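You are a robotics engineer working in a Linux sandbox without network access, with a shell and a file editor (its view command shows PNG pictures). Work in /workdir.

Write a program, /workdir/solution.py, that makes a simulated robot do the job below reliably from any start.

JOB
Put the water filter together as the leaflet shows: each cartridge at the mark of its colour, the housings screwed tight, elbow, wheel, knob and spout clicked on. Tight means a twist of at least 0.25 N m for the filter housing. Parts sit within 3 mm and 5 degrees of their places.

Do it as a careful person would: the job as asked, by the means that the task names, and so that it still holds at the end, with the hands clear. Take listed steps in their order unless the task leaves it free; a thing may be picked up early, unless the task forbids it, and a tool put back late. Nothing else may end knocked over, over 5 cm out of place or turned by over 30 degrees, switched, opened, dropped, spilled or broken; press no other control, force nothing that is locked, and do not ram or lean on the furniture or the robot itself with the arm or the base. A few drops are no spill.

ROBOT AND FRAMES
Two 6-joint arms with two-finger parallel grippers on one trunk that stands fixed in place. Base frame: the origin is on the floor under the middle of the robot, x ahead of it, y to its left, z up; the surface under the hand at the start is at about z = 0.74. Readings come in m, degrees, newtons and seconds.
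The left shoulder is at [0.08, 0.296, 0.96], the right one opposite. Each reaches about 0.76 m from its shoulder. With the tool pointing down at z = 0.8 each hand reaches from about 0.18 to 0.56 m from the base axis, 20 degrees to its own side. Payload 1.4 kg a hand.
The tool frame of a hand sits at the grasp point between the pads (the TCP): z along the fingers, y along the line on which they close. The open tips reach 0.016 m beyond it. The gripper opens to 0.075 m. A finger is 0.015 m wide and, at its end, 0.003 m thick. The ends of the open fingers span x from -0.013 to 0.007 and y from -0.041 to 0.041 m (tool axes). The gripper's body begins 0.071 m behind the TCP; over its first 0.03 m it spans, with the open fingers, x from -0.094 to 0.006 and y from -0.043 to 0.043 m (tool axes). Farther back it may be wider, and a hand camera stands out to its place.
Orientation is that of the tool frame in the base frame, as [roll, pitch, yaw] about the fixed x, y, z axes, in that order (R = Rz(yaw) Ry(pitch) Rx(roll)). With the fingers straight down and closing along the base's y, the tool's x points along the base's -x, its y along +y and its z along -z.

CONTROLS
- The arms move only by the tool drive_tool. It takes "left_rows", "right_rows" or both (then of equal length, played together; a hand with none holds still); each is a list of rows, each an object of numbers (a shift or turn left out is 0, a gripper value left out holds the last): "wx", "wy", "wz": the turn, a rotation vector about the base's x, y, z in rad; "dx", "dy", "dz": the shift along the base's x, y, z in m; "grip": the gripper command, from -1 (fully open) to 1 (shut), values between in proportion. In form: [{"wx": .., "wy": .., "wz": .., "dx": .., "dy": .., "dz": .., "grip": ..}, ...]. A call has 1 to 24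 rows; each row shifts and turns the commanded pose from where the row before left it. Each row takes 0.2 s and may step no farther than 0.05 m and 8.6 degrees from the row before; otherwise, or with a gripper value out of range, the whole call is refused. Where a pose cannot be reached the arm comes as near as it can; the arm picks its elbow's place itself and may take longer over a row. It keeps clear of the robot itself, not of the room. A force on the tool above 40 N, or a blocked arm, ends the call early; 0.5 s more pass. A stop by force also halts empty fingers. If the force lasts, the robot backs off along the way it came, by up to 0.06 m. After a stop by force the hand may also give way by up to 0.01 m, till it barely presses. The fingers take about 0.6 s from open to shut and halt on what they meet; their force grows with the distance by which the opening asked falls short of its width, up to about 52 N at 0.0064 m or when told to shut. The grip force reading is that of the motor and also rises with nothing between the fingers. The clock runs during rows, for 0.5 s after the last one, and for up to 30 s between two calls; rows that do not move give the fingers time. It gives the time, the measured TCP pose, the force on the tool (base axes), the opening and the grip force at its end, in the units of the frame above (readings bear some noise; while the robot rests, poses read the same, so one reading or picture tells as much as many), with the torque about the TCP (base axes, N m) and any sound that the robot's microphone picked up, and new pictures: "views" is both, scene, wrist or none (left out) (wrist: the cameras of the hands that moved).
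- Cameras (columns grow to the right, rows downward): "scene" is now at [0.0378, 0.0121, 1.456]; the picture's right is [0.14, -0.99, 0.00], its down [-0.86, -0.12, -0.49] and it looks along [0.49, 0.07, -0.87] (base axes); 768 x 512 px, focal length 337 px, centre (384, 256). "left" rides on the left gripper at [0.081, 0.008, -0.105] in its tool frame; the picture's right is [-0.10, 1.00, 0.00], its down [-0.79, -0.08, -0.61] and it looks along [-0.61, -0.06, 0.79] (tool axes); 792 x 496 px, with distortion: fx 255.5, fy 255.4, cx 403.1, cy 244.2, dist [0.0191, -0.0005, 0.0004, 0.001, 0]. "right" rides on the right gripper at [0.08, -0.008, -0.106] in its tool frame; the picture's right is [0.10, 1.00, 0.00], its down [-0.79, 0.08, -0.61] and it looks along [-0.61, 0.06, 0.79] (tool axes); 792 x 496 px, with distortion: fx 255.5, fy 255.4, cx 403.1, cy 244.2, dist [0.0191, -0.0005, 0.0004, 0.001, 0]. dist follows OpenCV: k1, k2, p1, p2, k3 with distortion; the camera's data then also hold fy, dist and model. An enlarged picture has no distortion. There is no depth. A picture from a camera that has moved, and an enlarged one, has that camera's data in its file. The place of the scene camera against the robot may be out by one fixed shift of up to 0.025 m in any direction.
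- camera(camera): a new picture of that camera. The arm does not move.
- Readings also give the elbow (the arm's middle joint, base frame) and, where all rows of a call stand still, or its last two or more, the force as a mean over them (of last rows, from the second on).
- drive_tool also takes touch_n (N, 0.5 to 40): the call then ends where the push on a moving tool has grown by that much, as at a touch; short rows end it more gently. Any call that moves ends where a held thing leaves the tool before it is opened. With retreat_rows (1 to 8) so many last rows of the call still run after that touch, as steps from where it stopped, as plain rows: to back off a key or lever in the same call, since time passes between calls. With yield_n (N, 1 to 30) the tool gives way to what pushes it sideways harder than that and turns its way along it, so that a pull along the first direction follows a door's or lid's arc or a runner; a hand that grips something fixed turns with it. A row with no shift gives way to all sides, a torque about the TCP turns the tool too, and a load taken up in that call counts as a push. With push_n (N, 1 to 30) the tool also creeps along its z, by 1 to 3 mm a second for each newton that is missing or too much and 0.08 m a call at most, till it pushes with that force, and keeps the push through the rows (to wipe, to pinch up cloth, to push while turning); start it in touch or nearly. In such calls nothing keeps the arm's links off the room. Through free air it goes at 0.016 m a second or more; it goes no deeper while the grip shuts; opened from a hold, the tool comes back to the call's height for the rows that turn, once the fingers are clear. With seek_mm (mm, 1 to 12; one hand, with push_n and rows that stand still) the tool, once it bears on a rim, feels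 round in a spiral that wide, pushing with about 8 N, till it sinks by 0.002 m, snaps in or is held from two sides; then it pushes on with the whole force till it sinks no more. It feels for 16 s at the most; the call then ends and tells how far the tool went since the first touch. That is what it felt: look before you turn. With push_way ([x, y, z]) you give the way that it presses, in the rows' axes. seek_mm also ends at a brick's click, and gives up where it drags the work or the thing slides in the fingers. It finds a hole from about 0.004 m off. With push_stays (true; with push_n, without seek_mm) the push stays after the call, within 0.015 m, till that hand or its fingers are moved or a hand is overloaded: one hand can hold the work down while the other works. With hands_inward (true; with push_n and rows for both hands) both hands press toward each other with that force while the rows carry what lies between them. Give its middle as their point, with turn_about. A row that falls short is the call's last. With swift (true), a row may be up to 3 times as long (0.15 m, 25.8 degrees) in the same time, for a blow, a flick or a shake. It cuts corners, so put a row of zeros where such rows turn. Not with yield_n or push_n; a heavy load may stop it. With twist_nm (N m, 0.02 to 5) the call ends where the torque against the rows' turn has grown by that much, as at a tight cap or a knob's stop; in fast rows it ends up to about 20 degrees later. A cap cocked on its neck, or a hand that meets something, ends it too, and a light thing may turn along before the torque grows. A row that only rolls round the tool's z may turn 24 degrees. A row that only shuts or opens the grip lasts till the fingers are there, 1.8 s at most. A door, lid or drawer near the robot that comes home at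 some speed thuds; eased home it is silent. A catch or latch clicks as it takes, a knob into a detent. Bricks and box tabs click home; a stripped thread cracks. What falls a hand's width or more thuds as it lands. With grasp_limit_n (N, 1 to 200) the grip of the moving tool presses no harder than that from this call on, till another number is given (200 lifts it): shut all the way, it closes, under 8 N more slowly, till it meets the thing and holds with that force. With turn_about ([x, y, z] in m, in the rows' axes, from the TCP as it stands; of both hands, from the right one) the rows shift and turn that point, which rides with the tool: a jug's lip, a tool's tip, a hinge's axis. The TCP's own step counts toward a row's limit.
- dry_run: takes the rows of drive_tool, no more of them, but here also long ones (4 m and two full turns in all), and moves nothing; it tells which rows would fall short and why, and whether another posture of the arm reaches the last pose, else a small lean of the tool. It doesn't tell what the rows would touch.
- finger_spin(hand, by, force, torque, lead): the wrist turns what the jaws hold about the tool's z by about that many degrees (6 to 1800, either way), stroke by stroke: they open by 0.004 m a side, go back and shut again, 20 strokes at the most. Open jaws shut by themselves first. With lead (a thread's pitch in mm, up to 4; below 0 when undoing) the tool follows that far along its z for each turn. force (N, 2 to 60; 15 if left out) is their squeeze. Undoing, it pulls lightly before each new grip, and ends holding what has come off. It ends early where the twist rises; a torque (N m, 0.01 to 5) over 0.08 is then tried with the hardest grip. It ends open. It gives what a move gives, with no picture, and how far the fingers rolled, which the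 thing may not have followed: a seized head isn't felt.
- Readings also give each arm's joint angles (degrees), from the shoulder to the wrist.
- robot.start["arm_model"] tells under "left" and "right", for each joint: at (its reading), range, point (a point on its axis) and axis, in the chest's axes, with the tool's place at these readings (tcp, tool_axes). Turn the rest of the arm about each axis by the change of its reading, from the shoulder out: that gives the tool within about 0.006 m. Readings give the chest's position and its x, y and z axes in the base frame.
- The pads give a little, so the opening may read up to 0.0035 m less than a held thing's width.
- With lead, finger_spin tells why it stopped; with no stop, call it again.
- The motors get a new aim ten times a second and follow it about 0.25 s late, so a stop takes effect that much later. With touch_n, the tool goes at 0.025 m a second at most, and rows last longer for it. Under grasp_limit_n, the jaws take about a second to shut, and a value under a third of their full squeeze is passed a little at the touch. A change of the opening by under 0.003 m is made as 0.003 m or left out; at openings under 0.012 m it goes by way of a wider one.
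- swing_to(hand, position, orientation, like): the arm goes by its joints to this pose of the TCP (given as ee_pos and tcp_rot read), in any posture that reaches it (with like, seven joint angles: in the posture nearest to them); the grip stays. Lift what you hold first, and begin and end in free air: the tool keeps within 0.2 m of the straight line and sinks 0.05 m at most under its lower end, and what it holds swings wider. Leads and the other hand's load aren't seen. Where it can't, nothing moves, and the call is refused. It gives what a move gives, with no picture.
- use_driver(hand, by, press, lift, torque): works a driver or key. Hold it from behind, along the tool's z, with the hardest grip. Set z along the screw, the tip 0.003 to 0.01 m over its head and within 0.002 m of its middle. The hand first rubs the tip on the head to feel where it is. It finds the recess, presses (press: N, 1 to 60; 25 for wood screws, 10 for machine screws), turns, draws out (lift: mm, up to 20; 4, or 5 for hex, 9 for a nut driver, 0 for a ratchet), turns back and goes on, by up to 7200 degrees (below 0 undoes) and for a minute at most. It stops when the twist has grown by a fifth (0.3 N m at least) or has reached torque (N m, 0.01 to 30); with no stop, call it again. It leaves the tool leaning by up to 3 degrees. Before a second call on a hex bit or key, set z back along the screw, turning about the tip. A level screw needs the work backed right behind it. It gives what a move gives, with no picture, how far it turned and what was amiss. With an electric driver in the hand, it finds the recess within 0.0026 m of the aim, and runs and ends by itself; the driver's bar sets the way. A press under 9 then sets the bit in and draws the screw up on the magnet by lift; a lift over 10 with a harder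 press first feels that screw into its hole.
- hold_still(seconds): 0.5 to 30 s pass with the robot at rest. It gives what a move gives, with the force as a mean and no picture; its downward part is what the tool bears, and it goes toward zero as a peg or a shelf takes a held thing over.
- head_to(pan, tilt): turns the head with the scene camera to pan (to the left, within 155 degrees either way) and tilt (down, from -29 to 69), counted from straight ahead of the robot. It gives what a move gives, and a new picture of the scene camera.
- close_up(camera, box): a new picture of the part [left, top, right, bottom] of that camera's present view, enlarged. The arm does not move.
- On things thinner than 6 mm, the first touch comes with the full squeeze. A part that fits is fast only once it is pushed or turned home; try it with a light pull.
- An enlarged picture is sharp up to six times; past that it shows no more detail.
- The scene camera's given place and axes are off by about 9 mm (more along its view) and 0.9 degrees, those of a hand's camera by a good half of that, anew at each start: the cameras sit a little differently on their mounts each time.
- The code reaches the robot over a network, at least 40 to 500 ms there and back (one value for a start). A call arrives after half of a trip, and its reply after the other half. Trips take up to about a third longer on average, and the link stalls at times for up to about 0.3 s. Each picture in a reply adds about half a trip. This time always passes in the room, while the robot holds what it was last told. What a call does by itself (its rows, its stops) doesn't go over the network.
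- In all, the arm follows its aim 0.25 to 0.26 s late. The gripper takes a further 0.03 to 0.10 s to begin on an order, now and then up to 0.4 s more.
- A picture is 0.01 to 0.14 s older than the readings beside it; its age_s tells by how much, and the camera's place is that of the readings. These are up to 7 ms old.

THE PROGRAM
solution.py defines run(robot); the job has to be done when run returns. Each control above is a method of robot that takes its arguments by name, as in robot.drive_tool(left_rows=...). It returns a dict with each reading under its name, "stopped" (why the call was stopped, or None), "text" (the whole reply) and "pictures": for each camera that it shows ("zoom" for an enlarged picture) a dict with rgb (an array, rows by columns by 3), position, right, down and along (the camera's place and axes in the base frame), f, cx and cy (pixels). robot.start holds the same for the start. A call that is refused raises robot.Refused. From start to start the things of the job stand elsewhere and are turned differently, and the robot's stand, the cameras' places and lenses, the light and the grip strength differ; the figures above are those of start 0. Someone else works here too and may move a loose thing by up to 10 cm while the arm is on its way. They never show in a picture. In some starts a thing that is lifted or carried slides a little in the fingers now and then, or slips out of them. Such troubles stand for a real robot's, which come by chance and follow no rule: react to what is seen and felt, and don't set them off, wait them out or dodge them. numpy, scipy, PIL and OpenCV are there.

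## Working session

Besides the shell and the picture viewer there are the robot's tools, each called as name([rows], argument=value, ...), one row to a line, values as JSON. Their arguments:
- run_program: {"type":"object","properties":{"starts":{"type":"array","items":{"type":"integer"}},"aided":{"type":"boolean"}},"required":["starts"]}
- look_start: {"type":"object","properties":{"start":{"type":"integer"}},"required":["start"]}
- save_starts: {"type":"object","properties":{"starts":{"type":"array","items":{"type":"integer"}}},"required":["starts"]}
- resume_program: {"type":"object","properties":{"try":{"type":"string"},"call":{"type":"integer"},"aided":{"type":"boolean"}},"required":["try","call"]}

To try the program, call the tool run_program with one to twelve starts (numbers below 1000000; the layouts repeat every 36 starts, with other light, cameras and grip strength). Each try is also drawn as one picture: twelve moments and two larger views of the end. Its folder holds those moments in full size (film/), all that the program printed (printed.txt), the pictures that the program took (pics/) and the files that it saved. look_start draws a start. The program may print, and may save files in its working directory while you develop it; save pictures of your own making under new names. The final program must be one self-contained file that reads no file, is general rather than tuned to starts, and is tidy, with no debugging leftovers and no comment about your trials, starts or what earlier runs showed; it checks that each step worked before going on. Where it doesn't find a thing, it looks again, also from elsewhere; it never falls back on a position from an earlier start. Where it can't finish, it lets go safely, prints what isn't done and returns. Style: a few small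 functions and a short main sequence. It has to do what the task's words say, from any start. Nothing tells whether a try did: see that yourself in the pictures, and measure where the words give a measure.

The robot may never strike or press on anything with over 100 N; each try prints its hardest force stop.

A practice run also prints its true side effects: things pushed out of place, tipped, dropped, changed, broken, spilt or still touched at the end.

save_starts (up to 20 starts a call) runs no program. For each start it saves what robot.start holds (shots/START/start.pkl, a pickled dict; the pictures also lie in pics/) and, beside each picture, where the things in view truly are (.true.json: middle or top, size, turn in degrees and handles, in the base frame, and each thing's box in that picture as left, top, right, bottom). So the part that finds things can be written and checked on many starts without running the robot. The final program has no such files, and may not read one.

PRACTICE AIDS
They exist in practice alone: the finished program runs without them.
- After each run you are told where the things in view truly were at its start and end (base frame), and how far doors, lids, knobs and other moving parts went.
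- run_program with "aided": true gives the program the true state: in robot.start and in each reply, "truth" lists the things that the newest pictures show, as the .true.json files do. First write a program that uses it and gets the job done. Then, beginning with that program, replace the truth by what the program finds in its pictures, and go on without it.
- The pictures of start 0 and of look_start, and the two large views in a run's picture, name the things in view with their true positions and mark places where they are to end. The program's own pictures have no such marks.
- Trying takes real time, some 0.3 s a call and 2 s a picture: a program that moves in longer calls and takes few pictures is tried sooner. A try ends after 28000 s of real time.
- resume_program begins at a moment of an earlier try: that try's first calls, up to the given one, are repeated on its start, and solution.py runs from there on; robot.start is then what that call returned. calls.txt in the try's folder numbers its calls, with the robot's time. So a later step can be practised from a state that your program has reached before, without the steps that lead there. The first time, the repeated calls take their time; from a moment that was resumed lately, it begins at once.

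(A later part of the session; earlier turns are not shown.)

```bash
cd /workdir && cat src/survey.py && cat src/parts.py
```

```text
# ---------------------------------------------------------------- finding things

TINT = np.array([[1 / 3, 1, 0], [1 / 3, -1, -1], [1 / 3, 0, 1]], np.float32)


class Thing:
    """One thing of the kit. Its pose counts from its carrier: the base, the arm that holds it, or nothing."""

    def __init__(self, cell, kind):
        self.cell, self.kind, self.seat, self.origin = cell, kind, None, None
        self.forget()

    def forget(self):
        self.carrier, self.local, self.fast = None, None, False

    @property
    def X(self):
        return self.frame() @ self.local

    def frame(self):
        return np.eye(4) if self.carrier is None else self.carrier.tool() if isinstance(self.carrier, Arm) else self.carrier.X

    def put(self, X, carrier=None):
        self.carrier = carrier
        self.local = inv(self.frame()) @ X

    @property
    def middle(self):
        return apply(self.X, self.kind.middle)

    @property
    def body(self):
        return self.kind.shape, self.X


def tints(view):
    """Each pixel's colour as counted from the table's."""
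    spots = lattice(np.arange(0.24, 0.76, 0.02), np.arange(-0.56, 0.57, 0.02), TABLE)
    colours = sample(view.log, view.pixels(spots[view.shows(spots)])[None])[0]
    blueness = colours[:, 2] - colours[:, 0]
    table = np.median(colours[blueness >= np.percentile(blueness, 55)], 0)
    return (view.log - table) @ TINT


def likeness(tint, colour):
    """From 0 to 1, how near tints come to a colour."""
    tolerance = np.r_[0.33, [0.025 + 0.22 * norm(colour[1:])] * 2] + [0, 0.015, 0.015] * np.array(colour[0] < -0.7)
    return np.exp(-0.5 * (((tint - colour) / tolerance) ** 2).sum(-1)).astype(np.float32)


def table_top(view):
    """The table's outline, as far as the view shows it."""
    spots = np.stack(np.meshgrid(np.arange(0.05, 1.0, 0.01), np.arange(-0.9, 0.9, 0.01), TABLE, indexing="ij"), -1)[:, :, 0]
    tint = sample(tints(view), view.pixels(spots))
    plain = (np.abs(tint) < (0.5, 0.05, 0.05)).all(-1) & view.shows(spots)
    plain = cv2.morphologyEx(plain.astype(np.uint8), cv2.MORPH_OPEN, np.ones((3, 3)))
    _, labels, stats, _ = cv2.connectedComponentsWithStats(plain)
    return ConvexHull(spots[(plain > 0) & (stats[labels, cv2.CC_STAT_AREA] > 150)][:, :2]).equations


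def inside(outline, points):
    """How far points lie inside an outline."""
    return -(points[..., :2] @ outline[:, :2].T + outline[:, 2]).max(-1)


def colour_map(kind, view, known):
    """From 0 to 1, how like the kind's colour each pixel is; 0 on the known bodies."""
    like = likeness(tints(view), kind.colour)
    for shape, X in known:
        for solid in shape.solids:
            cv2.fillConvexPoly(like, cv2.convexHull(view.pixels(apply(X, solid.corners)).round().astype(np.int32)), 0)
    return cv2.GaussianBlur(like, (0, 0), 0.8)


def seen_dots(kind, X, eye):
    dots = apply(X, kind.dots)
    return dots[~hidden([(kind.shape, X)], dots, eye)]


def proposals(kind, view, spots, like, count):
    """Up to so many poses, at different spots and likeliest first, at which the view has the kind's colour."""
    near = cv2.dilate(like, np.ones((5, 5)))
    scores, poses = [0.12], [np.zeros((4, 4))]
    for turned in kind.layings(60 if kind.large else 12):
        dots, blanks = seen_dots(kind, turned, view.eye - spots.mean(0)), apply(turned, kind.blanks)
        at = spots[sample(near, view.pixels((spots + dots[len(dots) // 2])[:, None]))[:, 0] > 0.15] if len(dots) > 4 else []
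        if len(at):
            values = sample(like, view.pixels(at[:30000, None] + np.r_[dots, blanks]))
            score = values[:, :len(dots)].mean(1) - values[:, len(dots):].sum(1) / max(1, len(blanks))
            best = np.argsort(-score)[:300]
            scores += list(score[best])
            poses += list(pose(p=at[best]) @ turned)
    scores, poses, chosen = np.array(scores), np.array(poses), []
    sights = unit(apply(poses, kind.middle) - view.eye)
    while len(chosen) < count and scores.argmax():
        chosen.append(poses[scores.argmax()])
        apart = norm(sights - sights[scores.argmax()])[1:] * norm(chosen[-1][:3, 3] - view.eye)
        scores[1:][apart < min(0.7 * kind.radius, 0.06)] = 0
    return chosen


def lookalikes(kind, X, view):
    """The ways in which a kind may lie where the view shows something like pose X, each laid on the edges there."""
    middle, spread = apply(X, kind.middle), doubt(np.array([400, 400, 15]) * kind.radius, (1, 1, 5))
    sight, level, found = middle - view.eye, apply(X, kind.corners)[:, 2].min(), []
    for Y in kind.layings(24):
        height = level + apply(Y, kind.middle)[2]
        pivot = middle + sight * (height - middle[2]) / sight[2]
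        Y = pose(p=np.r_[pivot[:2], level]) @ Y
        trace = Trace(view, kind.shape, Y, pivot)
        if len(trace.uv) > 20:
            step, score = search(trace, spread)
            found.append((score, nudged(Y, step, pivot)))
    return [Y for _, Y in sorted(found, key=lambda option: -option[0])[:6]]


class Cell:
    """The robot, and what it knows of the things on the table."""

    def __init__(self, robot):
        self.robot, self.arms, self.outline, self.chance = robot, [], None, np.random.default_rng(0)
        self.arms, self.head = [Arm(self, hand) for hand in SIDE], Head(self)
        new = partial(Thing, self)
        self.base, self.leaflet, self.rest, self.block, self.wheel, self.knob, self.elbow, self.spout = map(
            new, (BASE, LEAFLET, REST, BLOCK, WHEEL, KNOB, ELBOW, SPOUT))
        self.rings, self.cartridges, self.housings = [list(map(new, kinds)) for kinds in ([RING] * 3, CARTRIDGES, [HOUSING] * 3)]
        self.things = [self.base, self.leaflet, self.rest, self.block, *self.rings, *self.housings, *self.cartridges,
                       self.wheel, self.knob, self.spout, self.elbow]

    def other(self, arm):
        return self.arms[arm is self.arms[0]]

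    def bodies(self, *without):
        return [thing.body for thing in self.things if thing.local is not None and thing not in without
                and (thing.carrier is not self.base or self.base.local is not None)]

    def fit(self, thing, guess, views, spread, pivot=None):
        """Fits a thing in views in which other things may hide it."""
        others = self.bodies(thing) if thing is not self.leaflet else []
        pivot = apply(guess, thing.kind.middle) if pivot is None else pivot
        return Fit(thing.kind.shape, guess, [view.behind(others) for view in views], pivot, spread)

    def spots(self, thing):
        """The places where a thing may be: on the table or on top of something, and a part within reach."""
        step = 0.008 if thing.kind.large else 0.006
        spots = lattice(np.arange(0.1, 0.95, step), np.arange(-0.8, 0.8, step), TABLE)
        reach = norm((spots[:, None] - list(FOOT.values()))[..., :2]).min(1)
        spots = spots[(inside(self.outline, spots) > 0) & (reach < (0.78 if thing.kind.grips else 1))]
        for under, half, height in ((self.rest, (0.14, 0.03), 14), (self.base, (0.2, 0.06), DECK)):
            if under.local is not None and thing.kind.grips:
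                spots[(np.abs(apply(inv(under.X), spots)[:, :2]) < half).all(1), 2] += height * MM
        return spots

    def find(self, thing, eye, view):
        """Looks for a thing in a view and checks each likely place in an enlarged one."""
        kind, fits = thing.kind, []
        backdrops = [other for other in self.things if other.kind.large and likeness(other.kind.colour, kind.colour) < 0.15]
        like = colour_map(kind, view, self.bodies(thing, *backdrops) + view.screens)
        places = [[X] for X in proposals(kind, view, self.spots(thing), like, 6)]
        if kind is SPOUT and self.block.local is not None:
            places.insert(0, list(leaning(raised(upright(self.block.X), 4 * MM), circle(24), 4)))
        if kind is SPOUT and thing.seat is not None:
            places.insert(0, list(leaning(self.base.X @ thing.seat, circle(24), 2)))
        for guesses in places:
            close = eye.zoom(np.vstack([apply(X, kind.corners) for X in guesses]), 0.02 + min(0.04, 0.6 * kind.radius))
            spread = doubt((4, 4, 1.5), (1, 1, 6))
            if kind.large:
                guesses += [guesses[0] @ pose(rz(math.pi))] * (kind is BASE)
                spread = doubt((20, 20, 1.5), (0.5, 0.5, 4)) if self.head.level_known else doubt(12, (1, 1, 3))
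            elif len(guesses) == 1:
                guesses = lookalikes(kind, guesses[0], close.behind(self.bodies(thing)))
            for fit in [self.fit(thing, X, [close], spread) for X in guesses]:
                dots = seen_dots(kind, fit.X, view.eye)
                taken = any(norm(apply(fit.X - X, kind.middle)) < 0.012 for shape, X in self.bodies(thing) if shape is kind.shape)
                if len(dots) and sample(like, view.pixels(dots)[None]).mean() > 0.1 and not taken:
                    fits.append(fit)
            if max(map(merit, fits), default=0) > 0.7:
                break
        best = max(fits, key=merit, default=None)
        if best is not None and merit(best) > 0.55:
            thing.put(best.X)
        return best


def leaning(hole, yaw, degrees):
    """The spout's pose in a hole, where it leans towards its outlet."""
    return hole @ pose(rz(yaw)) @ shift(-degrees / 3, 0, 0) @ pose(ry(degrees * DEG))


def merit(fit):
    return fit.share * min(1, fit.count / 60) + 1e-4 * fit.count


# ---------------------------------------------------------------- the kit (sizes in mm, z up as mounted)

DECK = 35
NECKS = (-100, -15, 70)
# Colours are lightness, red less green and blue less green, in logs and counted from the table's.
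WHITE, BLACK, GREY, WOOD = (0.45, 0.13, -0.11), (-0.8, 0.1, -0.06), (-0.1, 0.12, -0.07), (-0.2, 0.37, -0.41)
LEAF, NAVY, SCARLET, LEMON = (-0.5, -0.41, -0.46), (-0.65, -0.14, 0.23), (-0.46, 0.75, -0.34), (-0.05, 0.3, -0.95)
UPRIGHT, INVERTED, ON_SIDE = rx(np.radians([0, 180, 90]))


class Kind:
    """A sort of thing: its shape, its colour at some dots, the ways it can lie and the ways to hold it."""

    def __init__(self, name, shape, colour, dots, lies=(UPRIGHT,), grips=(), round_=False, blanks=np.zeros((0, 3))):
        self.name, self.shape, self.colour, self.round = name, shape, np.array(colour), round_
        self.dots, self.blanks, self.corners = np.array(dots) * MM, np.array(blanks) * MM, shape.corners()
        self.middle = (self.corners.min(0) + self.corners.max(0)) / 2
        self.radius = norm(self.corners - self.middle).max()
        self.lies = [pose(R, np.r_[-(R @ self.middle)[:2], -(self.corners @ R[2]).min()]) for R in lies]
        self.grips, self.large = list(grips), self.radius > 0.12

    def layings(self, count):
        """Its poses on a level surface, turned in so many ways where that makes a difference."""
        return np.vstack([pose(rz(circle(1 if self.round and abs(lie[2, 2]) > 0.9 else count))) @ lie for lie in self.lies])


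class Grip:
    """A way to hold: the pads' point `pad` lies at `at`, the tool's axes are R, and the jaws close to `width`."""

    def __init__(self, at, R, pad, width, cost=0.0, play=18):
        self.T = shift(*at) @ pose(R) @ shift(-pad[0], 0, -pad[1])
        self.width, self.opening, self.cost = width * MM, min(75, width + play) * MM, cost
        self.at, self.pad = np.array(at) * MM, np.array([pad[0], 0, pad[1]]) * MM


def grips(at, pad, width, leans, headings=(0,), **more):
    return [Grip(at, tool_axes(h * DEG, lean * DEG), pad, width, **more) for h in headings for lean in leans]


def blind(lean):
    """The cost of a lean at which a tall thing hides its own foot from the hand's camera."""
    return 0.7 * (-60 < lean < -15)


def on_flanks(along_x, along_z):
    """The two ways in which a flat thing lies, sloping by so much along its x and z as it gets thinner."""
    return [rx(side * math.pi / 2) @ turn_onto(np.array([along_x, side, along_z]), np.array([0, side, 0])) for side in (1, -1)]


def hoop(radius, *heights):
    return np.vstack([rz(circle(8))[..., 0] * radius + z * UP for z in heights])


def base_kind():
    shape = Shape(box((-198, 198), (-58, 58), (2, DECK - 2))).frame((0, 0, DECK - 5), (195, 55), 2, LIGHT, 1, 5)
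    for x, y, r, h in [(x, 0, 5.7, 24) for x in NECKS] + [(-170, 28, 4.8, 14), (-170, -28, 2.8, 8), (160, -28, 3.8, 12)]:
        at = shift(x, y, DECK)
        shape.lathe([(0, 0), (r, 0), (r, h - 1.2), (r - 1.2, h), (0, h)], DARK, at).solids.append(Tube(0, h - 1, r, at=at))
    for x in NECKS:
        at = shift(x, 0, DECK)
        shape.lathe([(23, 16), (20.3, 16), (20.3, 0)], LIGHT, at, {1: LIGHT}).solids.append(Tube(-2, 16, 23, 20.3, at))
        shape.frame((x, -46, DECK + 0.2), (17, 7), 1, DARK)
    at = shift(160, 30, DECK)
    shape.lathe([(12, 0), (12, 22), (8, 22), (7, 21)], ANY, at, {1: ANY, 2: ANY}).solids.append(Tube(-2, 22, 12, at=at))
    dots = np.r_[lattice((-190, -140, -57, 28, 120, 188), (-48, 0, 48), DECK)]
    blanks = np.r_[lattice((-222, 222), (-40, 0, 40), DECK), lattice((-150, -50, 50, 150), (-90, 90), DECK / 2)]
    return Kind("base", shape, WHITE, dots, blanks=blanks)


def leaflet_kind():
    def on_sheet(xs, heights):
        return lattice(xs, 0, heights) @ rx(30 * DEG)

    shape = Shape(Block(np.r_[lattice((-212, 212), (1, 200), 0), on_sheet((-212, 212), 300) + (0, 1, 0)]))
    shape.line((-208, 0, 0), (208, 0, 0), -UP, YELLOW)
    for side in (-1, 1):
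        shape.line(*on_sheet(211 * side, (3, 130)), (side, 0, 0), YELLOW)
    dots = np.r_[on_sheet(np.linspace(-200, 200, 9), 9), on_sheet((-200, 200), (45, 90, 130))]
    blanks = np.r_[lattice(np.linspace(-200, 200, 7), -16, 0), on_sheet((-226, 226), (10, 50, 90))]
    return Kind("leaflet", shape, WHITE, dots, blanks=blanks)


def rest_kind():
    shape = Shape(box((-135, 135), (-22, 22), (0, 4)), *[box((-135, 135), ys, (0, 13.9)) for ys in ((-15, -9), (9, 15))])
    shape.frame((0, 0, 4), (135, 22), 3, YELLOW, 1).frame((0, 0, 0), (135, 22), 3, YELLOW, -1)
    return Kind("seal rest", shape, WOOD, lattice((-128, -90, -45, 0, 45, 90, 128), (-12, 0, 12), 14),
                blanks=lattice((-148, 148), (-15, 15), 5))


def block_kind():
    shape = Shape(Tube(0, 33, 40)).lathe([(0, 0), (40, 0), (40, 33), (0, 33)], YELLOW, creases={2: ANY})
    return Kind("spout block", shape, WOOD, np.r_[hoop(33, 33), hoop(40, 15)], round_=True)


def ring_kind():
    shape = Shape(Tube(0, 3.5, 29.3, 25.3))
    shape.lathe([(25.45, 3.5), (25.45, 0), (29.65, 0), (29.65, 3.5), (25.45, 3.5), (25.45, 0)], RED)
    ways = [way for y in (27.4, -27.4) for pad, cost in (((2.5, 12), 0), ((3, 14.8), 1))
            for way in grips((0, y, 2), pad, 4, range(0, 51, 10), cost=cost, play=9)]
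    return Kind("ring", shape, SCARLET, hoop(27.4, 3.5), grips=ways, round_=True)


def cartridge_kind(name, colour, cue):
    profile = [(6.3, 10), (6.3, 2), (8, 0), (18.9, 0), (18.9, 6), (18.3, 6), (18.3, 84), (18.9, 84), (18.9, 90), (8, 90), (6.3, 88), (6.3, 80)]
    shape = Shape(Tube(0, 90, 18.4, 8)).lathe(profile, cue, creases={1: ANY, 3: ANY, 8: ANY, 10: LIGHT}, skip=(4, 5, 6, 7))
    ways = [way for lean in range(-60, 76, 15) for way in grips((0, 0, 68), (-3, 0), 36, [lean], cost=blind(lean))]
    ways += grips((0, 0, 85), (1, 11), 37, (63, 66, 69, 72, 75), cost=1.5)
    return Kind(name, shape, colour, np.r_[hoop(18, 10, 45, 80), hoop(13, 0, 90)], (UPRIGHT, ON_SIDE), ways, True)


def housing_kind():
    shape = Shape(Tube(0, 16, 28.7, 24), Tube(16, 97, 27.7, 24), Tube(94, 98, 27), Tube(98, 118.5, 18.3))
    shape.lathe([(26.8, 2), (26.8, 0), (28.9, 0), (28.9, 16.2)], BLUE).band(28.9, 16.2, -1, BLUE)
    shape.lathe([(28.8, 16.2), (27.8, 94.3)], ANY).band(27.7, 94.3, 1, BLUE)
    shape.lathe([(27.7, 94.3), (27.7, 97.4), (27, 98.9), (18.5, 98.9), (18.5, 117.5), (17.3, 119), (0, 119)], BLUE)
    ways = [way for lean in range(-120, 121, 15)
            for way in grips((0, 0, 76), (-3, 0), 56, [lean], cost=max(0, lean - 60) / 25 + blind(lean))]
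    ways += grips((0, 0, 55), (2, 11.5), 56, (-135, -120, -105, -90, 90, 105, 120, 135), cost=4, play=12)
    return Kind("housing", shape, NAVY, np.r_[hoop(28, 8, 97), hoop(18.5, 110), hoop(10, 120)], (UPRIGHT, ON_SIDE, INVERTED), ways, True)


def dial_kind(name, colour, cue, r, h, pads):
    shape = Shape(Tube(0, h - 0.5, r)).lathe([(0, 0), (r, 0), (r, h - 1.4), (r - 1.2, h), (0, h)], cue, creases={3: ANY})
    ways = [way for z, pad, cost in pads for way in grips((0, 0, z), pad, 2 * r, range(-60, 91, 10), cost=cost)]
    return Kind(name, shape, colour, np.r_[hoop(0.7 * r, 0, h), hoop(r, h / 2)], (UPRIGHT, INVERTED, ON_SIDE), ways, True)


def elbow_kind():
    at = shift(0, 0, 25) @ pose(ry(math.pi / 2))
    shape = Shape(Tube(0, 33, 9.5, 6.4), Tube(12, 33, 9.5), Tube(0, 20, 8, at=at), Tube(20, 24, 6.4, at=at))
    shape.lathe([(5.1, 10), (5.1, 1.4), (6.4, 0), (9.5, 0), (9.5, 32.2), (7.7, 34), (0, 34)], ANY, creases={1: ANY, 3: ANY})
    shape.lathe([(8, 6), (8, 20), (6.4, 20), (6.4, 24), (3.4, 24), (3.4, 22)], ANY, at, {4: LIGHT})
    ways = grips((7.25, 0, 25), (1, 10), 33.5, (-90, -75, -60, -42, -30, -15, 0, 15, 30, 45, 55, 62, 75, 90), (90, -90))
    ways += grips((2, 0, 24), (-2, 4), 19, range(-60, 61, 15), (0, 180))
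    ways += grips((7.25, 0, 25), (1, 10), 33.5, [55], (85.4, -85.4)) + grips((7.25, 0, 25), (1, 10), 33.5, [-42], (94.6, -94.6))
    lies = on_flanks(-0.08, 0)
    ways += [Grip((0, 0, 17), lie.T @ tool_axes(h * DEG, lean * DEG), (2, 11), 34)
             for lie in lies for h in (0, 180) for lean in (0, 15, 30, 45)]
    dots = np.r_[hoop(9.5, 4, 17, 30), apply(at, hoop(8, 12, 19) * MM) / MM]
    return Kind("elbow", shape, GREY, dots, (*lies, UPRIGHT), ways)


def spout_kind():
    shape = Shape(Tube(0, 40, 6), Tube(40, 66, 9), Tube(66, 126, 4))
    shape.lathe([(0, 0), (6, 0), (6, 40), (9, 40), (9, 66), (4, 70), (4, 126)], ANY, skip=(5,))
    arch = [*((40, 0, 125.7) - 40 * ry(circle(16)[:9])[..., 0]), np.array([80, 0, 111])]
    for a, b in zip(arch, arch[1:]):
        at = pose(ry(math.atan2(*(b - a)[::2])), a * MM)
        shape.lathe([(4, 0), (4, norm(b - a))], ANY, at).solids.append(Tube(0, norm(b - a), 4, at=at))
    shape.lathe([(0, 0), (4, 0), (4, 2)], ANY, shift(*arch[-1]))
    ways = grips((0, 0, 54), (-3, 3), 18, (-30, -15, 50, 60, 68, 75), range(0, 360, 5))
    ways += grips((0, 0, 54), (0, 10), 18, (60, 68, 75, 90), (90, -90), cost=0.3)
    ways += grips((0, 0, 88), (-3, 3), 8, (66, 72, 78, 85), range(0, 360, 5), cost=1.5)
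    ways += grips((0, 0, 88), (0, 10), 8, (72, 85), (90, -90), cost=1.8)
    return Kind("spout", shape, GREY, np.r_[hoop(9, 50, 60), hoop(4, 85, 110), arch + lattice(0, 4.5, 0), arch - lattice(0, 4.5, 0)], on_flanks(-0.045, -0.032), ways)


BASE, LEAFLET, REST, BLOCK = base_kind(), leaflet_kind(), rest_kind(), block_kind()
RING, HOUSING, ELBOW, SPOUT = ring_kind(), housing_kind(), elbow_kind(), spout_kind()
CARTRIDGES = [cartridge_kind("white cartridge", WHITE, ANY), cartridge_kind("black cartridge", BLACK, DARK),
              cartridge_kind("green cartridge", LEAF, GREEN)]
WHEEL = dial_kind("wheel", LEMON, YELLOW, 13.7, 13, [(8, (2, 12), 0)])
KNOB = dial_kind("knob", BLACK, DARK, 14.7, 22, [(13, (0, 8), 0), (15, (1, 10), 0.3)])
# Ways to turn a part that stands on its seat, and to touch a spot with the tips of the shut fingers.
CAP_GRIPS = grips((0, 0, 113.5), (0, 8), 37.4, (20, 30, 40, 50), range(0, 360, 15), play=15)
SWIVEL_GRIPS = SPOUT.grips + grips((80, 0, 119), (0, 8), 8, (30, 45, 60, 75), range(0, 360, 15), cost=0.3, play=32)
TOUCHES = [way for lean in range(10, 61, 10) for way in grips((0, 0, 0), (5, 16), 0, [lean], cost=lean / 60, play=0)]


def finger_shape(width):
    """The fingers' edges as the hand's camera sees them, in the tool's frame."""
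    shape = Shape()
    for side in (1, -1):
        back = [(6.2, side * (width / 2 + t), z) for z, t in zip((9, 2, -8, -16, -26, -36, -46), (3.7, 5.1, 6.6, 9.1, 13.4, 17.6, 21.8))]
        face = [(x, side * (width / 2 - 0.8 - x * 0.058), z) for x, z in ((-2, 13.2), (-6, 11.9), (-11, 7.8), (-17, 3.7), (-25, -5.2), (-35, -16.9))]
        for chain, out in ((back, side), (face, -side)):
            for a, b in zip(chain, chain[1:]):
                shape.line(a, b, (0, out, 0), DARK)
        shape.line((6.2, side * (width / 2 + 0.4), 15.2), (6.2, side * (width / 2 + 2), 15.2), (1, 0, 1), DARK)
    return shape


# A finger in sections from tip to root: z, the x where it ends on its far side, and its thickness.
FINGER = [(16, 0, 3), (9, -11, 4), (-8, -28, 7), (-28, -46, 14.5), (-48, -62, 23)]
PALM = Shape(box((-85, -3), (-43, 43), (-85, -65)), box((-92, -73), (-18, 18), (-115, -85)),
             Tube(-195, -85, 29, at=shift(-44, 0, 0)), box((-20, 55), (-14, 14), (-130, -112)))


def jaws_shape(width):
    shape = Shape()
    for side in (1, -1):
        rings = [[(x, side * (width / 2 + y), z) for x, y in ((6.5, -0.5), (6.5, t + 0.5), (far, -0.5), (far, t * 0.7))]
                 for z, far, t in FINGER]
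        shape.solids += [Block(a + b) for a, b in zip(rings, rings[1:])]
        shape.solids.append(box((-94, 6), (side * width / 2, side * (width / 2 + 26)), (-65, -48)))
    return shape


def hand_probes():
    """Balls that wrap the hand: place, side of the finger that each rides on, and radius."""
    balls = []
    for side in (1, -1):
        for z in (16, 12, 6, -1, -8, -18, -28, -38, -48):
            far, t = [np.interp(-z, *np.array(FINGER)[:, [0, k]].T * [[-1], [1]]) for k in (1, 2)]
            for x in np.linspace(6.2, far, 2 + int(-far / 14)):
                balls += [(x, side * y, z, side, max(0, -z * 0.04)) for y in (0, t * (1 - 0.3 * (6.2 - x) / (6.2 - far)))]
        balls += [(x, side * y, -58, side, 8) for x in np.linspace(-87, -1, 8) for y in (7, 17)]
    balls += [(x, y, -76, 0, 12) for x in np.linspace(-80, -8, 5) for y in np.linspace(-32, 32, 5)]
    balls += [(-44, 0, z, 0, 33) for z in (-110, -140, -170)] + [(-80, 0, -100, 0, 23)]
    balls += [(x, 0, -121, 0, 12) for x in (0, 20, 40, 60)] + [(88, y, -117, 0, 20) for y in (-7, 7)]
    balls = np.array(balls, float)
    return balls[:, :3] * MM, balls[:, 3], balls[:, 4] * MM


PROBES, PROBE_SIDES, PROBE_RADII = hand_probes()
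```

```bash
cd /workdir && cat mk.sh && cat exp/full.py exp/tail.py && cat tmp/ed.py && ls src exp && cat src/devhooks.py 2>/dev/null | head -120
```

```text
#!/bin/bash
# mk.sh [exp file]: dev build
cd /workdir; cat src/{geom,vision,parts,arm,survey,plan,work,job}.py $1 exp/devhooks.py > solution.py; python -m py_compile solution.py; python tmp/names.py solution.py; date


def run(robot):
    cell, todo, first = resume(robot)
    try:
        if cell is None:
            cell = Cell(robot)
            DEV['draw'] = False
            for arm in cell.arms:
                persist(cell, calibrate, arm)
            persist(cell, survey, cell)
            read_marks(cell)
            DEV['draw'] = True
            todo = [(i, cell.things.index(s[1])) for i, s in enumerate(steps(cell))]
        plan = steps(cell)
        for i, j in todo[first:]:
            checkpoint(cell, todo, i)
            say('=== STEP', i, cell.things[j].kind.name)
            persist(cell, mount, plan[i][0], cell.things[j], plan[i][2])
    except Setback as trouble:
        print(f"Stopped: {trouble}.")
    with suppress(Setback):
        persist(cell, stand_back, cell)
    undone = [thing.kind.name for thing in cell.things if thing.kind.grips and not thing.fast]
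    print("Not mounted: " + ", ".join(undone) if undone else "The water filter is put together.", 'setbacks', DEV.get('setbacks', 0))
    if cell.base.local is not None:
        snap(cell.head, apply(cell.base.X, lattice((-.2, .2), (-.06, .06), (0, .2))), 'end')


def run(robot):
    cell = Cell(robot)
    DEV['draw'] = False
    for arm in cell.arms:
        persist(cell, calibrate, arm)
    persist(cell, survey, cell)
    DEV['draw'] = True
    plan = steps(cell)
    for kind, seat in [(HOUSING, shift(x, 0, DECK + 4)) for x in NECKS] + [(KNOB, shift(160, -28, DECK))]:
        ghost = Thing(cell, kind)
        ghost.local, ghost.carrier, ghost.fast = seat, cell.base, True
        cell.things.append(ghost)
    for i in (9, 12):
        say('=== STEP', i, plan[i][1].kind.name)
        try:
            persist(cell, mount, *plan[i])
        except Setback as trouble:
            print(f"Stopped: {trouble}.")
    persist(cell, stand_back, cell)
    snap(cell.head, apply(cell.base.X, lattice((-.2, .2), (-.06, .06), (0, .2))), 'end')
    print(cell.elbow.fast, cell.spout.fast, true_turn(), 'setbacks', DEV.get('setbacks', 0))
    pickle.dump(([(t.local, t.carrier is not None) for t in cell.things], cell.head.mount), open('tail.pkl', 'wb'))

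def sub(f,a,b):
    f='/workdir/src/'+f+'.py' if '/' not in f else f
    s=open(f).read(); assert s.count(a)==1,(f,a,s.count(a)); open(f,'w').write(s.replace(a,b))
def between(f,a,b,new):
    f='/workdir/src/'+f+'.py' if '/' not in f else f
    s=open(f).read(); i=s.index(a); j=s.index(b,i) if b else len(s); open(f,'w').write(s[:i]+new+s[j:])
exp:
devhooks.py
e1.py
e10.py
e11.py
e12.py
e2.py
e20.py
e21.py
e3.py
e4.py
e5.py
e6.py
e7.py
e8.py
e9.py
full.py
rings.py
rob0.py
spout.py
tail.py

src:
arm.py
geom.py
job.py
parts.py
plan.py
survey.py
vision.py
work.py
```

```bash
cd /workdir && cat exp/devhooks.py && cat src/geom.py
```

```text
# ---- dev hooks
import sys, time, pickle, traceback
np.set_printoptions(precision=2, suppress=True, linewidth=220)
LOG, FITS, DEV = [], [], dict(n=0, draw=True, t=0.0, truth={})
_log = open('log.txt', 'w')
def say(*a):
    print('[%d %.0fs]' % (len(LOG), DEV['t']), *a, file=_log, flush=True)
def true_turn():
    t = DEV.get('yaws', {})
    return 'TRUE %s' % {k[-5:]: (round((t[k] - t['filter base'] + 180) % 360 - 180, 1), DEV['tilts'][k]) for k in t if k[-5:] in ('elbow', 'spout') and 'filter base' in t}
def desc(T):
    h = np.cross(T[:3, 1], UP)
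    return 'h%.0f l%.0f' % (bearing(h) / DEG, math.atan2(T[:3, 2] @ unit(h), -T[2, 2]) / DEG)
def state(arm, thing, seat, tag=''):
    X = inv(thing.cell.base.X) @ thing.X
    say(tag, 'off', (X - seat)[:3, 3] / MM, 'tilt', rotvec(X[:3, :3] @ seat[:3, :3].T) / DEG, 'F', arm.force, 'M', arm.torque, 'w %.1f' % (arm.width / MM))
def snap(eye, points, name, border=0.03):
    v = eye.zoom(np.atleast_2d(points), border, 0.1 * MM); cv2.imwrite('f%04d_%s.jpg' % (len(LOG), name), v.rgb[:, :, ::-1]); return v
def snap_whole(*eyes):
    DEV['setbacks'] = DEV.get('setbacks', 0) + 1
    for eye in eyes: cv2.imwrite('f%04d_whole_%s.jpg' % (len(LOG), eye.name), eye.whole().rgb[:, :, ::-1])
def checkpoint(cell, todo, i):
    meta = lambda p: {**p, 'rgb': p['rgb'].shape}
    owner = lambda t: None if t.carrier is None else 'base'
    st = dict(things=[(t.local, owner(t)) for t in cell.things], fast=[t.fast for t in cell.things], todo=todo, i=i, outline=cell.outline, order=[cell.things.index(c) for c in cell.cartridges],
              arms=[(a.errors, a.sightings, a.aim, a.mount, meta(a.picture)) for a in cell.arms], head=(cell.head.mount, meta(cell.head.picture)), n=len(LOG), t=DEV['t'])
    pickle.dump(st, open('ck%02d.pkl' % i, 'wb')); say('checkpoint', i, 'call', len(LOG))
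def resume(robot):
    if not robot.start['time_s']: return None, None, 0
    st = pickle.load(open('/workdir/resume.pkl', 'rb')); assert abs(st['t'] - robot.start['time_s']) < 0.5, (st['t'], robot.start['time_s'])
    full = lambda p: {**p, 'rgb': np.zeros(p['rgb'], np.uint8)}
    robot.start = dict(robot.start, pictures=dict(left=full(st['arms'][0][4]), right=full(st['arms'][1][4]), scene=full(st['head'][1])))
    cell = Cell(robot); cell.outline = st['outline']; cell.head.mount, cell.head.level_known = st['head'][0], True
    for a, x in zip(cell.arms, st['arms']): a.errors, a.sightings, a.aim, a.mount = x[:4]
    for t, (local, owner) in zip(cell.things, st['things']): t.local, t.carrier = local, cell.base if owner else None
    for t, f in zip(cell.things, st['fast']): t.fast = f
    cell.cartridges = [cell.things[k] for k in st['order']]; LOG.extend([None] * st['n']); DEV['t'] = st['t']
    return cell, st['todo'], st['i']
def start_no():
    import os, re
    say(os.getcwd()); return int(re.findall(r'\d+', os.getcwd())[-1])
def ready(robot, arms=(0, 1)):
    cell = Cell(robot); d = DEV['draw']; DEV['draw'] = False
    for arm in cell.arms: park(arm, (Shape(box((150, 900), (-800, 800), (0, 920))), np.eye(4)))
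    survey(cell)
    for i in arms: calibrate(cell.arms[i]); park(cell.arms[i])
    dumpcell('ready.pkl'); DEV['draw'] = d; return cell
class Recorder:
    def __init__(s, r):
        s._r, s.start, s.Refused = r, r.start, r.Refused; s._truth(r.start)
    def _truth(s, r):
        t = r.get('truth')
        if t:
            DEV['truth'] = t
            for x in (t['things'] if isinstance(t, dict) else t): DEV.setdefault('yaws', {})[x['name']] = x.get('yaw'); DEV.setdefault('tilts', {})[x['name']] = x.get('tilt')
    def __getattr__(s, name):
        def call(**k):
            r = getattr(s._r, name)(**k)
            LOG.append((name, k, {a: b for a, b in r.items() if a != 'pictures'}))
            DEV['t'] = r.get('time_s') or DEV['t']; s._truth(r)
            extra = [k for k in r if not k.startswith(('left', 'right', 'chest', 'head')) and k not in ('stops so far', 'stopped', 'text', 'time_s', 'pictures', 'truth')]
            if name not in ('camera','close_up','head_to') and (r.get('stopped') or extra): say('  !!', name, r.get('stopped'), {k: r[k] for k in extra if not k.startswith('stopped')})
            return r
        return call
def overlay(view, shape, X, name):
    im = view.rgb[:, :, ::-1].copy()
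    t = Trace(view, shape, X, X[:3, 3], gap=5); o, c = t.match(2)
    for uv, oo, cc in zip(t.uv, o, c):
        cv2.circle(im, tuple((uv * 8).round().astype(int)), 8, (0, 255, 0) if abs(oo) < 1.3 and cc > .3 else (0, 0, 255), -1, cv2.LINE_AA, 3)
    cv2.putText(im, name, (5, 20), 0, .7, (0, 255, 255), 2)
    cv2.imwrite('f%04d_%s.jpg' % (len(LOG), name.split()[0]), im)
_Fit = Fit.__init__
def _fit(self, shape, guess, views, pivot, spread, rough=True):
    _Fit(self, shape, guess, views, pivot, spread, rough)
    self.shape, self.views, self.guess = shape, views, guess
Fit.__init__ = _fit
def report(fit, name):
    if fit is None: return say(name, 'no fit')
    s = step_between(fit.guess, fit.X, fit.pivot)
    say('  fit', name, 'share %.2f n %d' % (fit.share, fit.count), 'at', fit.X[:3, 3] / MM, 'step', s[:3] / MM, s[3:] / DEG, 'sd', np.sqrt(np.diag(fit.covariance))[:3] / MM)
    if DEV.get('keep'): FITS.append((name, [(v.picture, v.T) for v in fit.views], fit.X, fit.share))
    if DEV['draw'] and not (name.startswith('strayed') and fit.share > 0.6): overlay(fit.views[0], fit.shape, fit.X, '%s %.2f' % (name.replace(' ', '_'), fit.share))
_find = Cell.find
def _find2(self, thing, eye, view):
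    t = time.process_time(); fit = _find(self, thing, eye, view); report(fit, 'find ' + thing.kind.name); return fit
Cell.find = _find2
_sight = Arm.sight
def _sight2(self, fit, *a, **k):
    _sight(self, fit, *a, **k); report(fit, 'sight ' + self.name)
Arm.sight = _sight2
_cfit = Cell.fit
def _cfit2(self, thing, *a, **k):
    fit = _cfit(self, thing, *a, **k)
    if sys._getframe(1).f_code.co_name not in ('<genexpr>', '<listcomp>', 'find'): report(fit, sys._getframe(1).f_code.co_name + ' ' + thing.kind.name)
    return fit
Cell.fit = _cfit2
_cinit = Cell.__init__
def _cinit2(self, robot):
    _cinit(self, robot); DEV['cell'] = self
Cell.__init__ = _cinit2
def dumpcell(name='cell.pkl'):
    c = DEV['cell']
    pickle.dump(([(t.kind.name, None if t.local is None else t.X) for t in c.things], [(a.errors, a.q, a.width, a.mount) for a in c.arms], c.outline), open(name, 'wb'))
_run = run
def run(robot):
    try: _run(Recorder(robot))
    except Exception:
        say(traceback.format_exc()); print(traceback.format_exc()[-600:])
    if 'cell' in DEV: dumpcell()
    if FITS: pickle.dump(FITS, open('fits.pkl', 'wb'))
    pickle.dump(LOG, open('log.pkl', 'wb')); say('cpu', time.process_time())
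import copy
import itertools
import math
from contextlib import suppress
from functools import partial

import cv2
import numpy as np
from scipy.optimize import least_squares
from scipy.spatial import ConvexHull
from scipy.spatial.transform import Rotation

# ---------------------------------------------------------------- geometry (most of it also takes stacks)

UP = np.array([0.0, 0.0, 1.0])
MM, DEG = 0.001, math.pi / 180
TABLE = 0.74
inv = np.linalg.inv


def norm(v):
    return np.linalg.norm(v, axis=-1)


def unit(v):
    v = np.asarray(v, float)
    return v / (norm(v)[..., None] + 1e-12)


def about(axis, angle):
    angle, i, j = np.asarray(angle, float), (axis + 1) % 3, (axis + 2) % 3
    R = np.zeros(angle.shape + (3, 3))
    R[..., axis, axis] = 1
    R[..., i, i] = R[..., j, j] = np.cos(angle)
    R[..., j, i], R[..., i, j] = np.sin(angle), -np.sin(angle)
    return R


rx, ry, rz = (partial(about, axis) for axis in range(3))


def rot(w):
    return cv2.Rodrigues(np.asarray(w, float))[0]


def rotvec(R):
    return Rotation.from_matrix(R).as_rotvec()


def pose(R=np.eye(3), p=(0, 0, 0)):
    p = np.asarray(p, float)
    T = np.zeros(np.broadcast_shapes(R.shape[:-2], p.shape[:-1]) + (4, 4))
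    T[..., :3, :3], T[..., :3, 3], T[..., 3, 3] = R, p, 1
    return T


def shift(x, y, z):
    """A shift given in mm."""
    return pose(p=np.array([x, y, z]) * MM)


def raised(T, height):
    return pose(p=UP * height) @ T


def upright(T):
    """Pose T without its tilt."""
    return pose(rz(bearing(T[:3, 0])), T[:3, 3])


def apply(T, points):
    points = np.asarray(points, float)
    return points @ T[..., :3, :3].swapaxes(-1, -2) + (T[..., :3, 3] if points.ndim == 1 else T[..., None, :3, 3])


def nudged(T, step, pivot):
    """T shifted by step[:3] and turned by step[3:] about the pivot."""
    R = rot(step[3:])
    return pose(R, pivot + step[:3] - R @ pivot) @ T


def step_between(A, B, pivot):
    """The step with which nudged() takes A to B."""
    D = B @ inv(A)
    moved = np.einsum("...ij,...j->...i", D[..., :3, :3], pivot) + D[..., :3, 3]
    return np.concatenate([moved - pivot, rotvec(D[..., :3, :3])], -1)


def wrap(a):
    return (a + math.pi) % (2 * math.pi) - math.pi


def bearing(v):
    return np.arctan2(v[..., 1], v[..., 0])


def angle_between(a, b):
    return math.atan2(norm(np.cross(a, b)), np.dot(a, b))


def turn_onto(a, b):
    """The shortest rotation that takes direction a to direction b."""
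    return rot(unit(np.cross(a, b) + 1e-9) * angle_between(a, b))


def circle(count):
    return np.arange(count) * 2 * math.pi / count


def tool_axes(heading, lean=0.0):
    """Fingers down and closing level, their tips leaning towards the heading, away from the camera."""
    return rz(heading) @ ry(-np.asarray(lean)) @ np.diag([-1.0, 1.0, -1.0])


# ---------------------------------------------------------------- arm kinematics

SIDE = {"left": 1, "right": -1}
FOOT = {hand: np.array([0.06, 0.3 * side, 0.96]) for hand, side in SIDE.items()}
UPPER, FORE, FORE_BEND = 0.264, math.hypot(0.245, 0.06), math.atan2(0.06, 0.245)
WRIST, HAND = 0.074, np.array([0.044, 0.0, 0.1663])
TOOL0 = np.array([[0.0, 0, 1], [0, 1, 0], [-1, 0, 0]])
Q_LOW = np.radians([-140, -88, 2, -88, -88, -118])
Q_HIGH = np.radians([140, 118, 175, 88, 88, 118])


def forward(hand, q):
    """The tool's pose, and a point and the axis of each joint."""
    q = np.moveaxis(q, -1, 0)
    A = rz(q[0])
    shoulder = FOOT[hand] + 0.02 * A[..., 0]
    elbow = shoulder + UPPER * (A @ ry(q[1]))[..., 2]
    B = A @ ry(q[1] + q[2] - math.pi / 2)
    wrist = elbow + B @ [0.245, 0, 0.06]
    C = B @ ry(q[3])
    cross = wrist + WRIST * C[..., 0]
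    R = C @ rz(q[4]) @ rx(q[5]) @ TOOL0
    points = np.stack([shoulder - 0.02 * A[..., 0], shoulder, elbow, wrist, cross, cross], -2)
    axes = np.stack([A[..., 2], A[..., 1], A[..., 1], A[..., 1], C[..., 2], R[..., 2]], -2)
    return pose(R, cross + R @ HAND), points, axes


def inverse(hand, T):
    """Joint angles for a tool pose, elbow up; beyond the arm's length the elbow comes out straight."""
    R = T[..., :3, :3]
    w = T[..., :3, 3] - R @ HAND - FOOT[hand]
    heading = bearing(w)
    M = rz(-heading) @ R @ TOOL0.T
    pitch = np.arctan2(-M[..., 2, 0], M[..., 0, 0])
    r = norm(w[..., :2]) - 0.02 - WRIST * np.cos(pitch)
    z = w[..., 2] + WRIST * np.sin(pitch)
    bend = np.arccos(((r * r + z * z - UPPER ** 2 - FORE ** 2) / (2 * UPPER * FORE)).clip(-1, 1))
    shoulder = np.arctan2(r, z) - np.arctan2(FORE * np.sin(bend), UPPER + FORE * np.cos(bend))
    elbow = bend + FORE_BEND
    return np.stack([heading, shoulder, elbow, wrap(pitch - shoulder - elbow + math.pi / 2),
                     np.arcsin(M[..., 1, 0].clip(-1, 1)), np.arctan2(-M[..., 1, 2], M[..., 1, 1])], -1)


def margin(q):
    """How far (rad) the nearest joint is from its stop, or the elbow from straight."""
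    return np.minimum(np.minimum(q - Q_LOW, Q_HIGH - q).min(-1), (q[..., 2] - FORE_BEND) * 0.5 - 0.12)


def torques(hand, q, force, point):
    """The joint torques that exert a force at a point of the tool."""
    T, points, axes = forward(hand, q)
    return (np.cross(apply(T, point)[..., None, :] - points, force) * axes).sum(-1)


def pose_of(reading, hand):
    R = Rotation.from_euler("xyz", reading[hand + "_tcp_rot"], degrees=True).as_matrix()
    return pose(R, reading[hand + "_ee_pos"])
```

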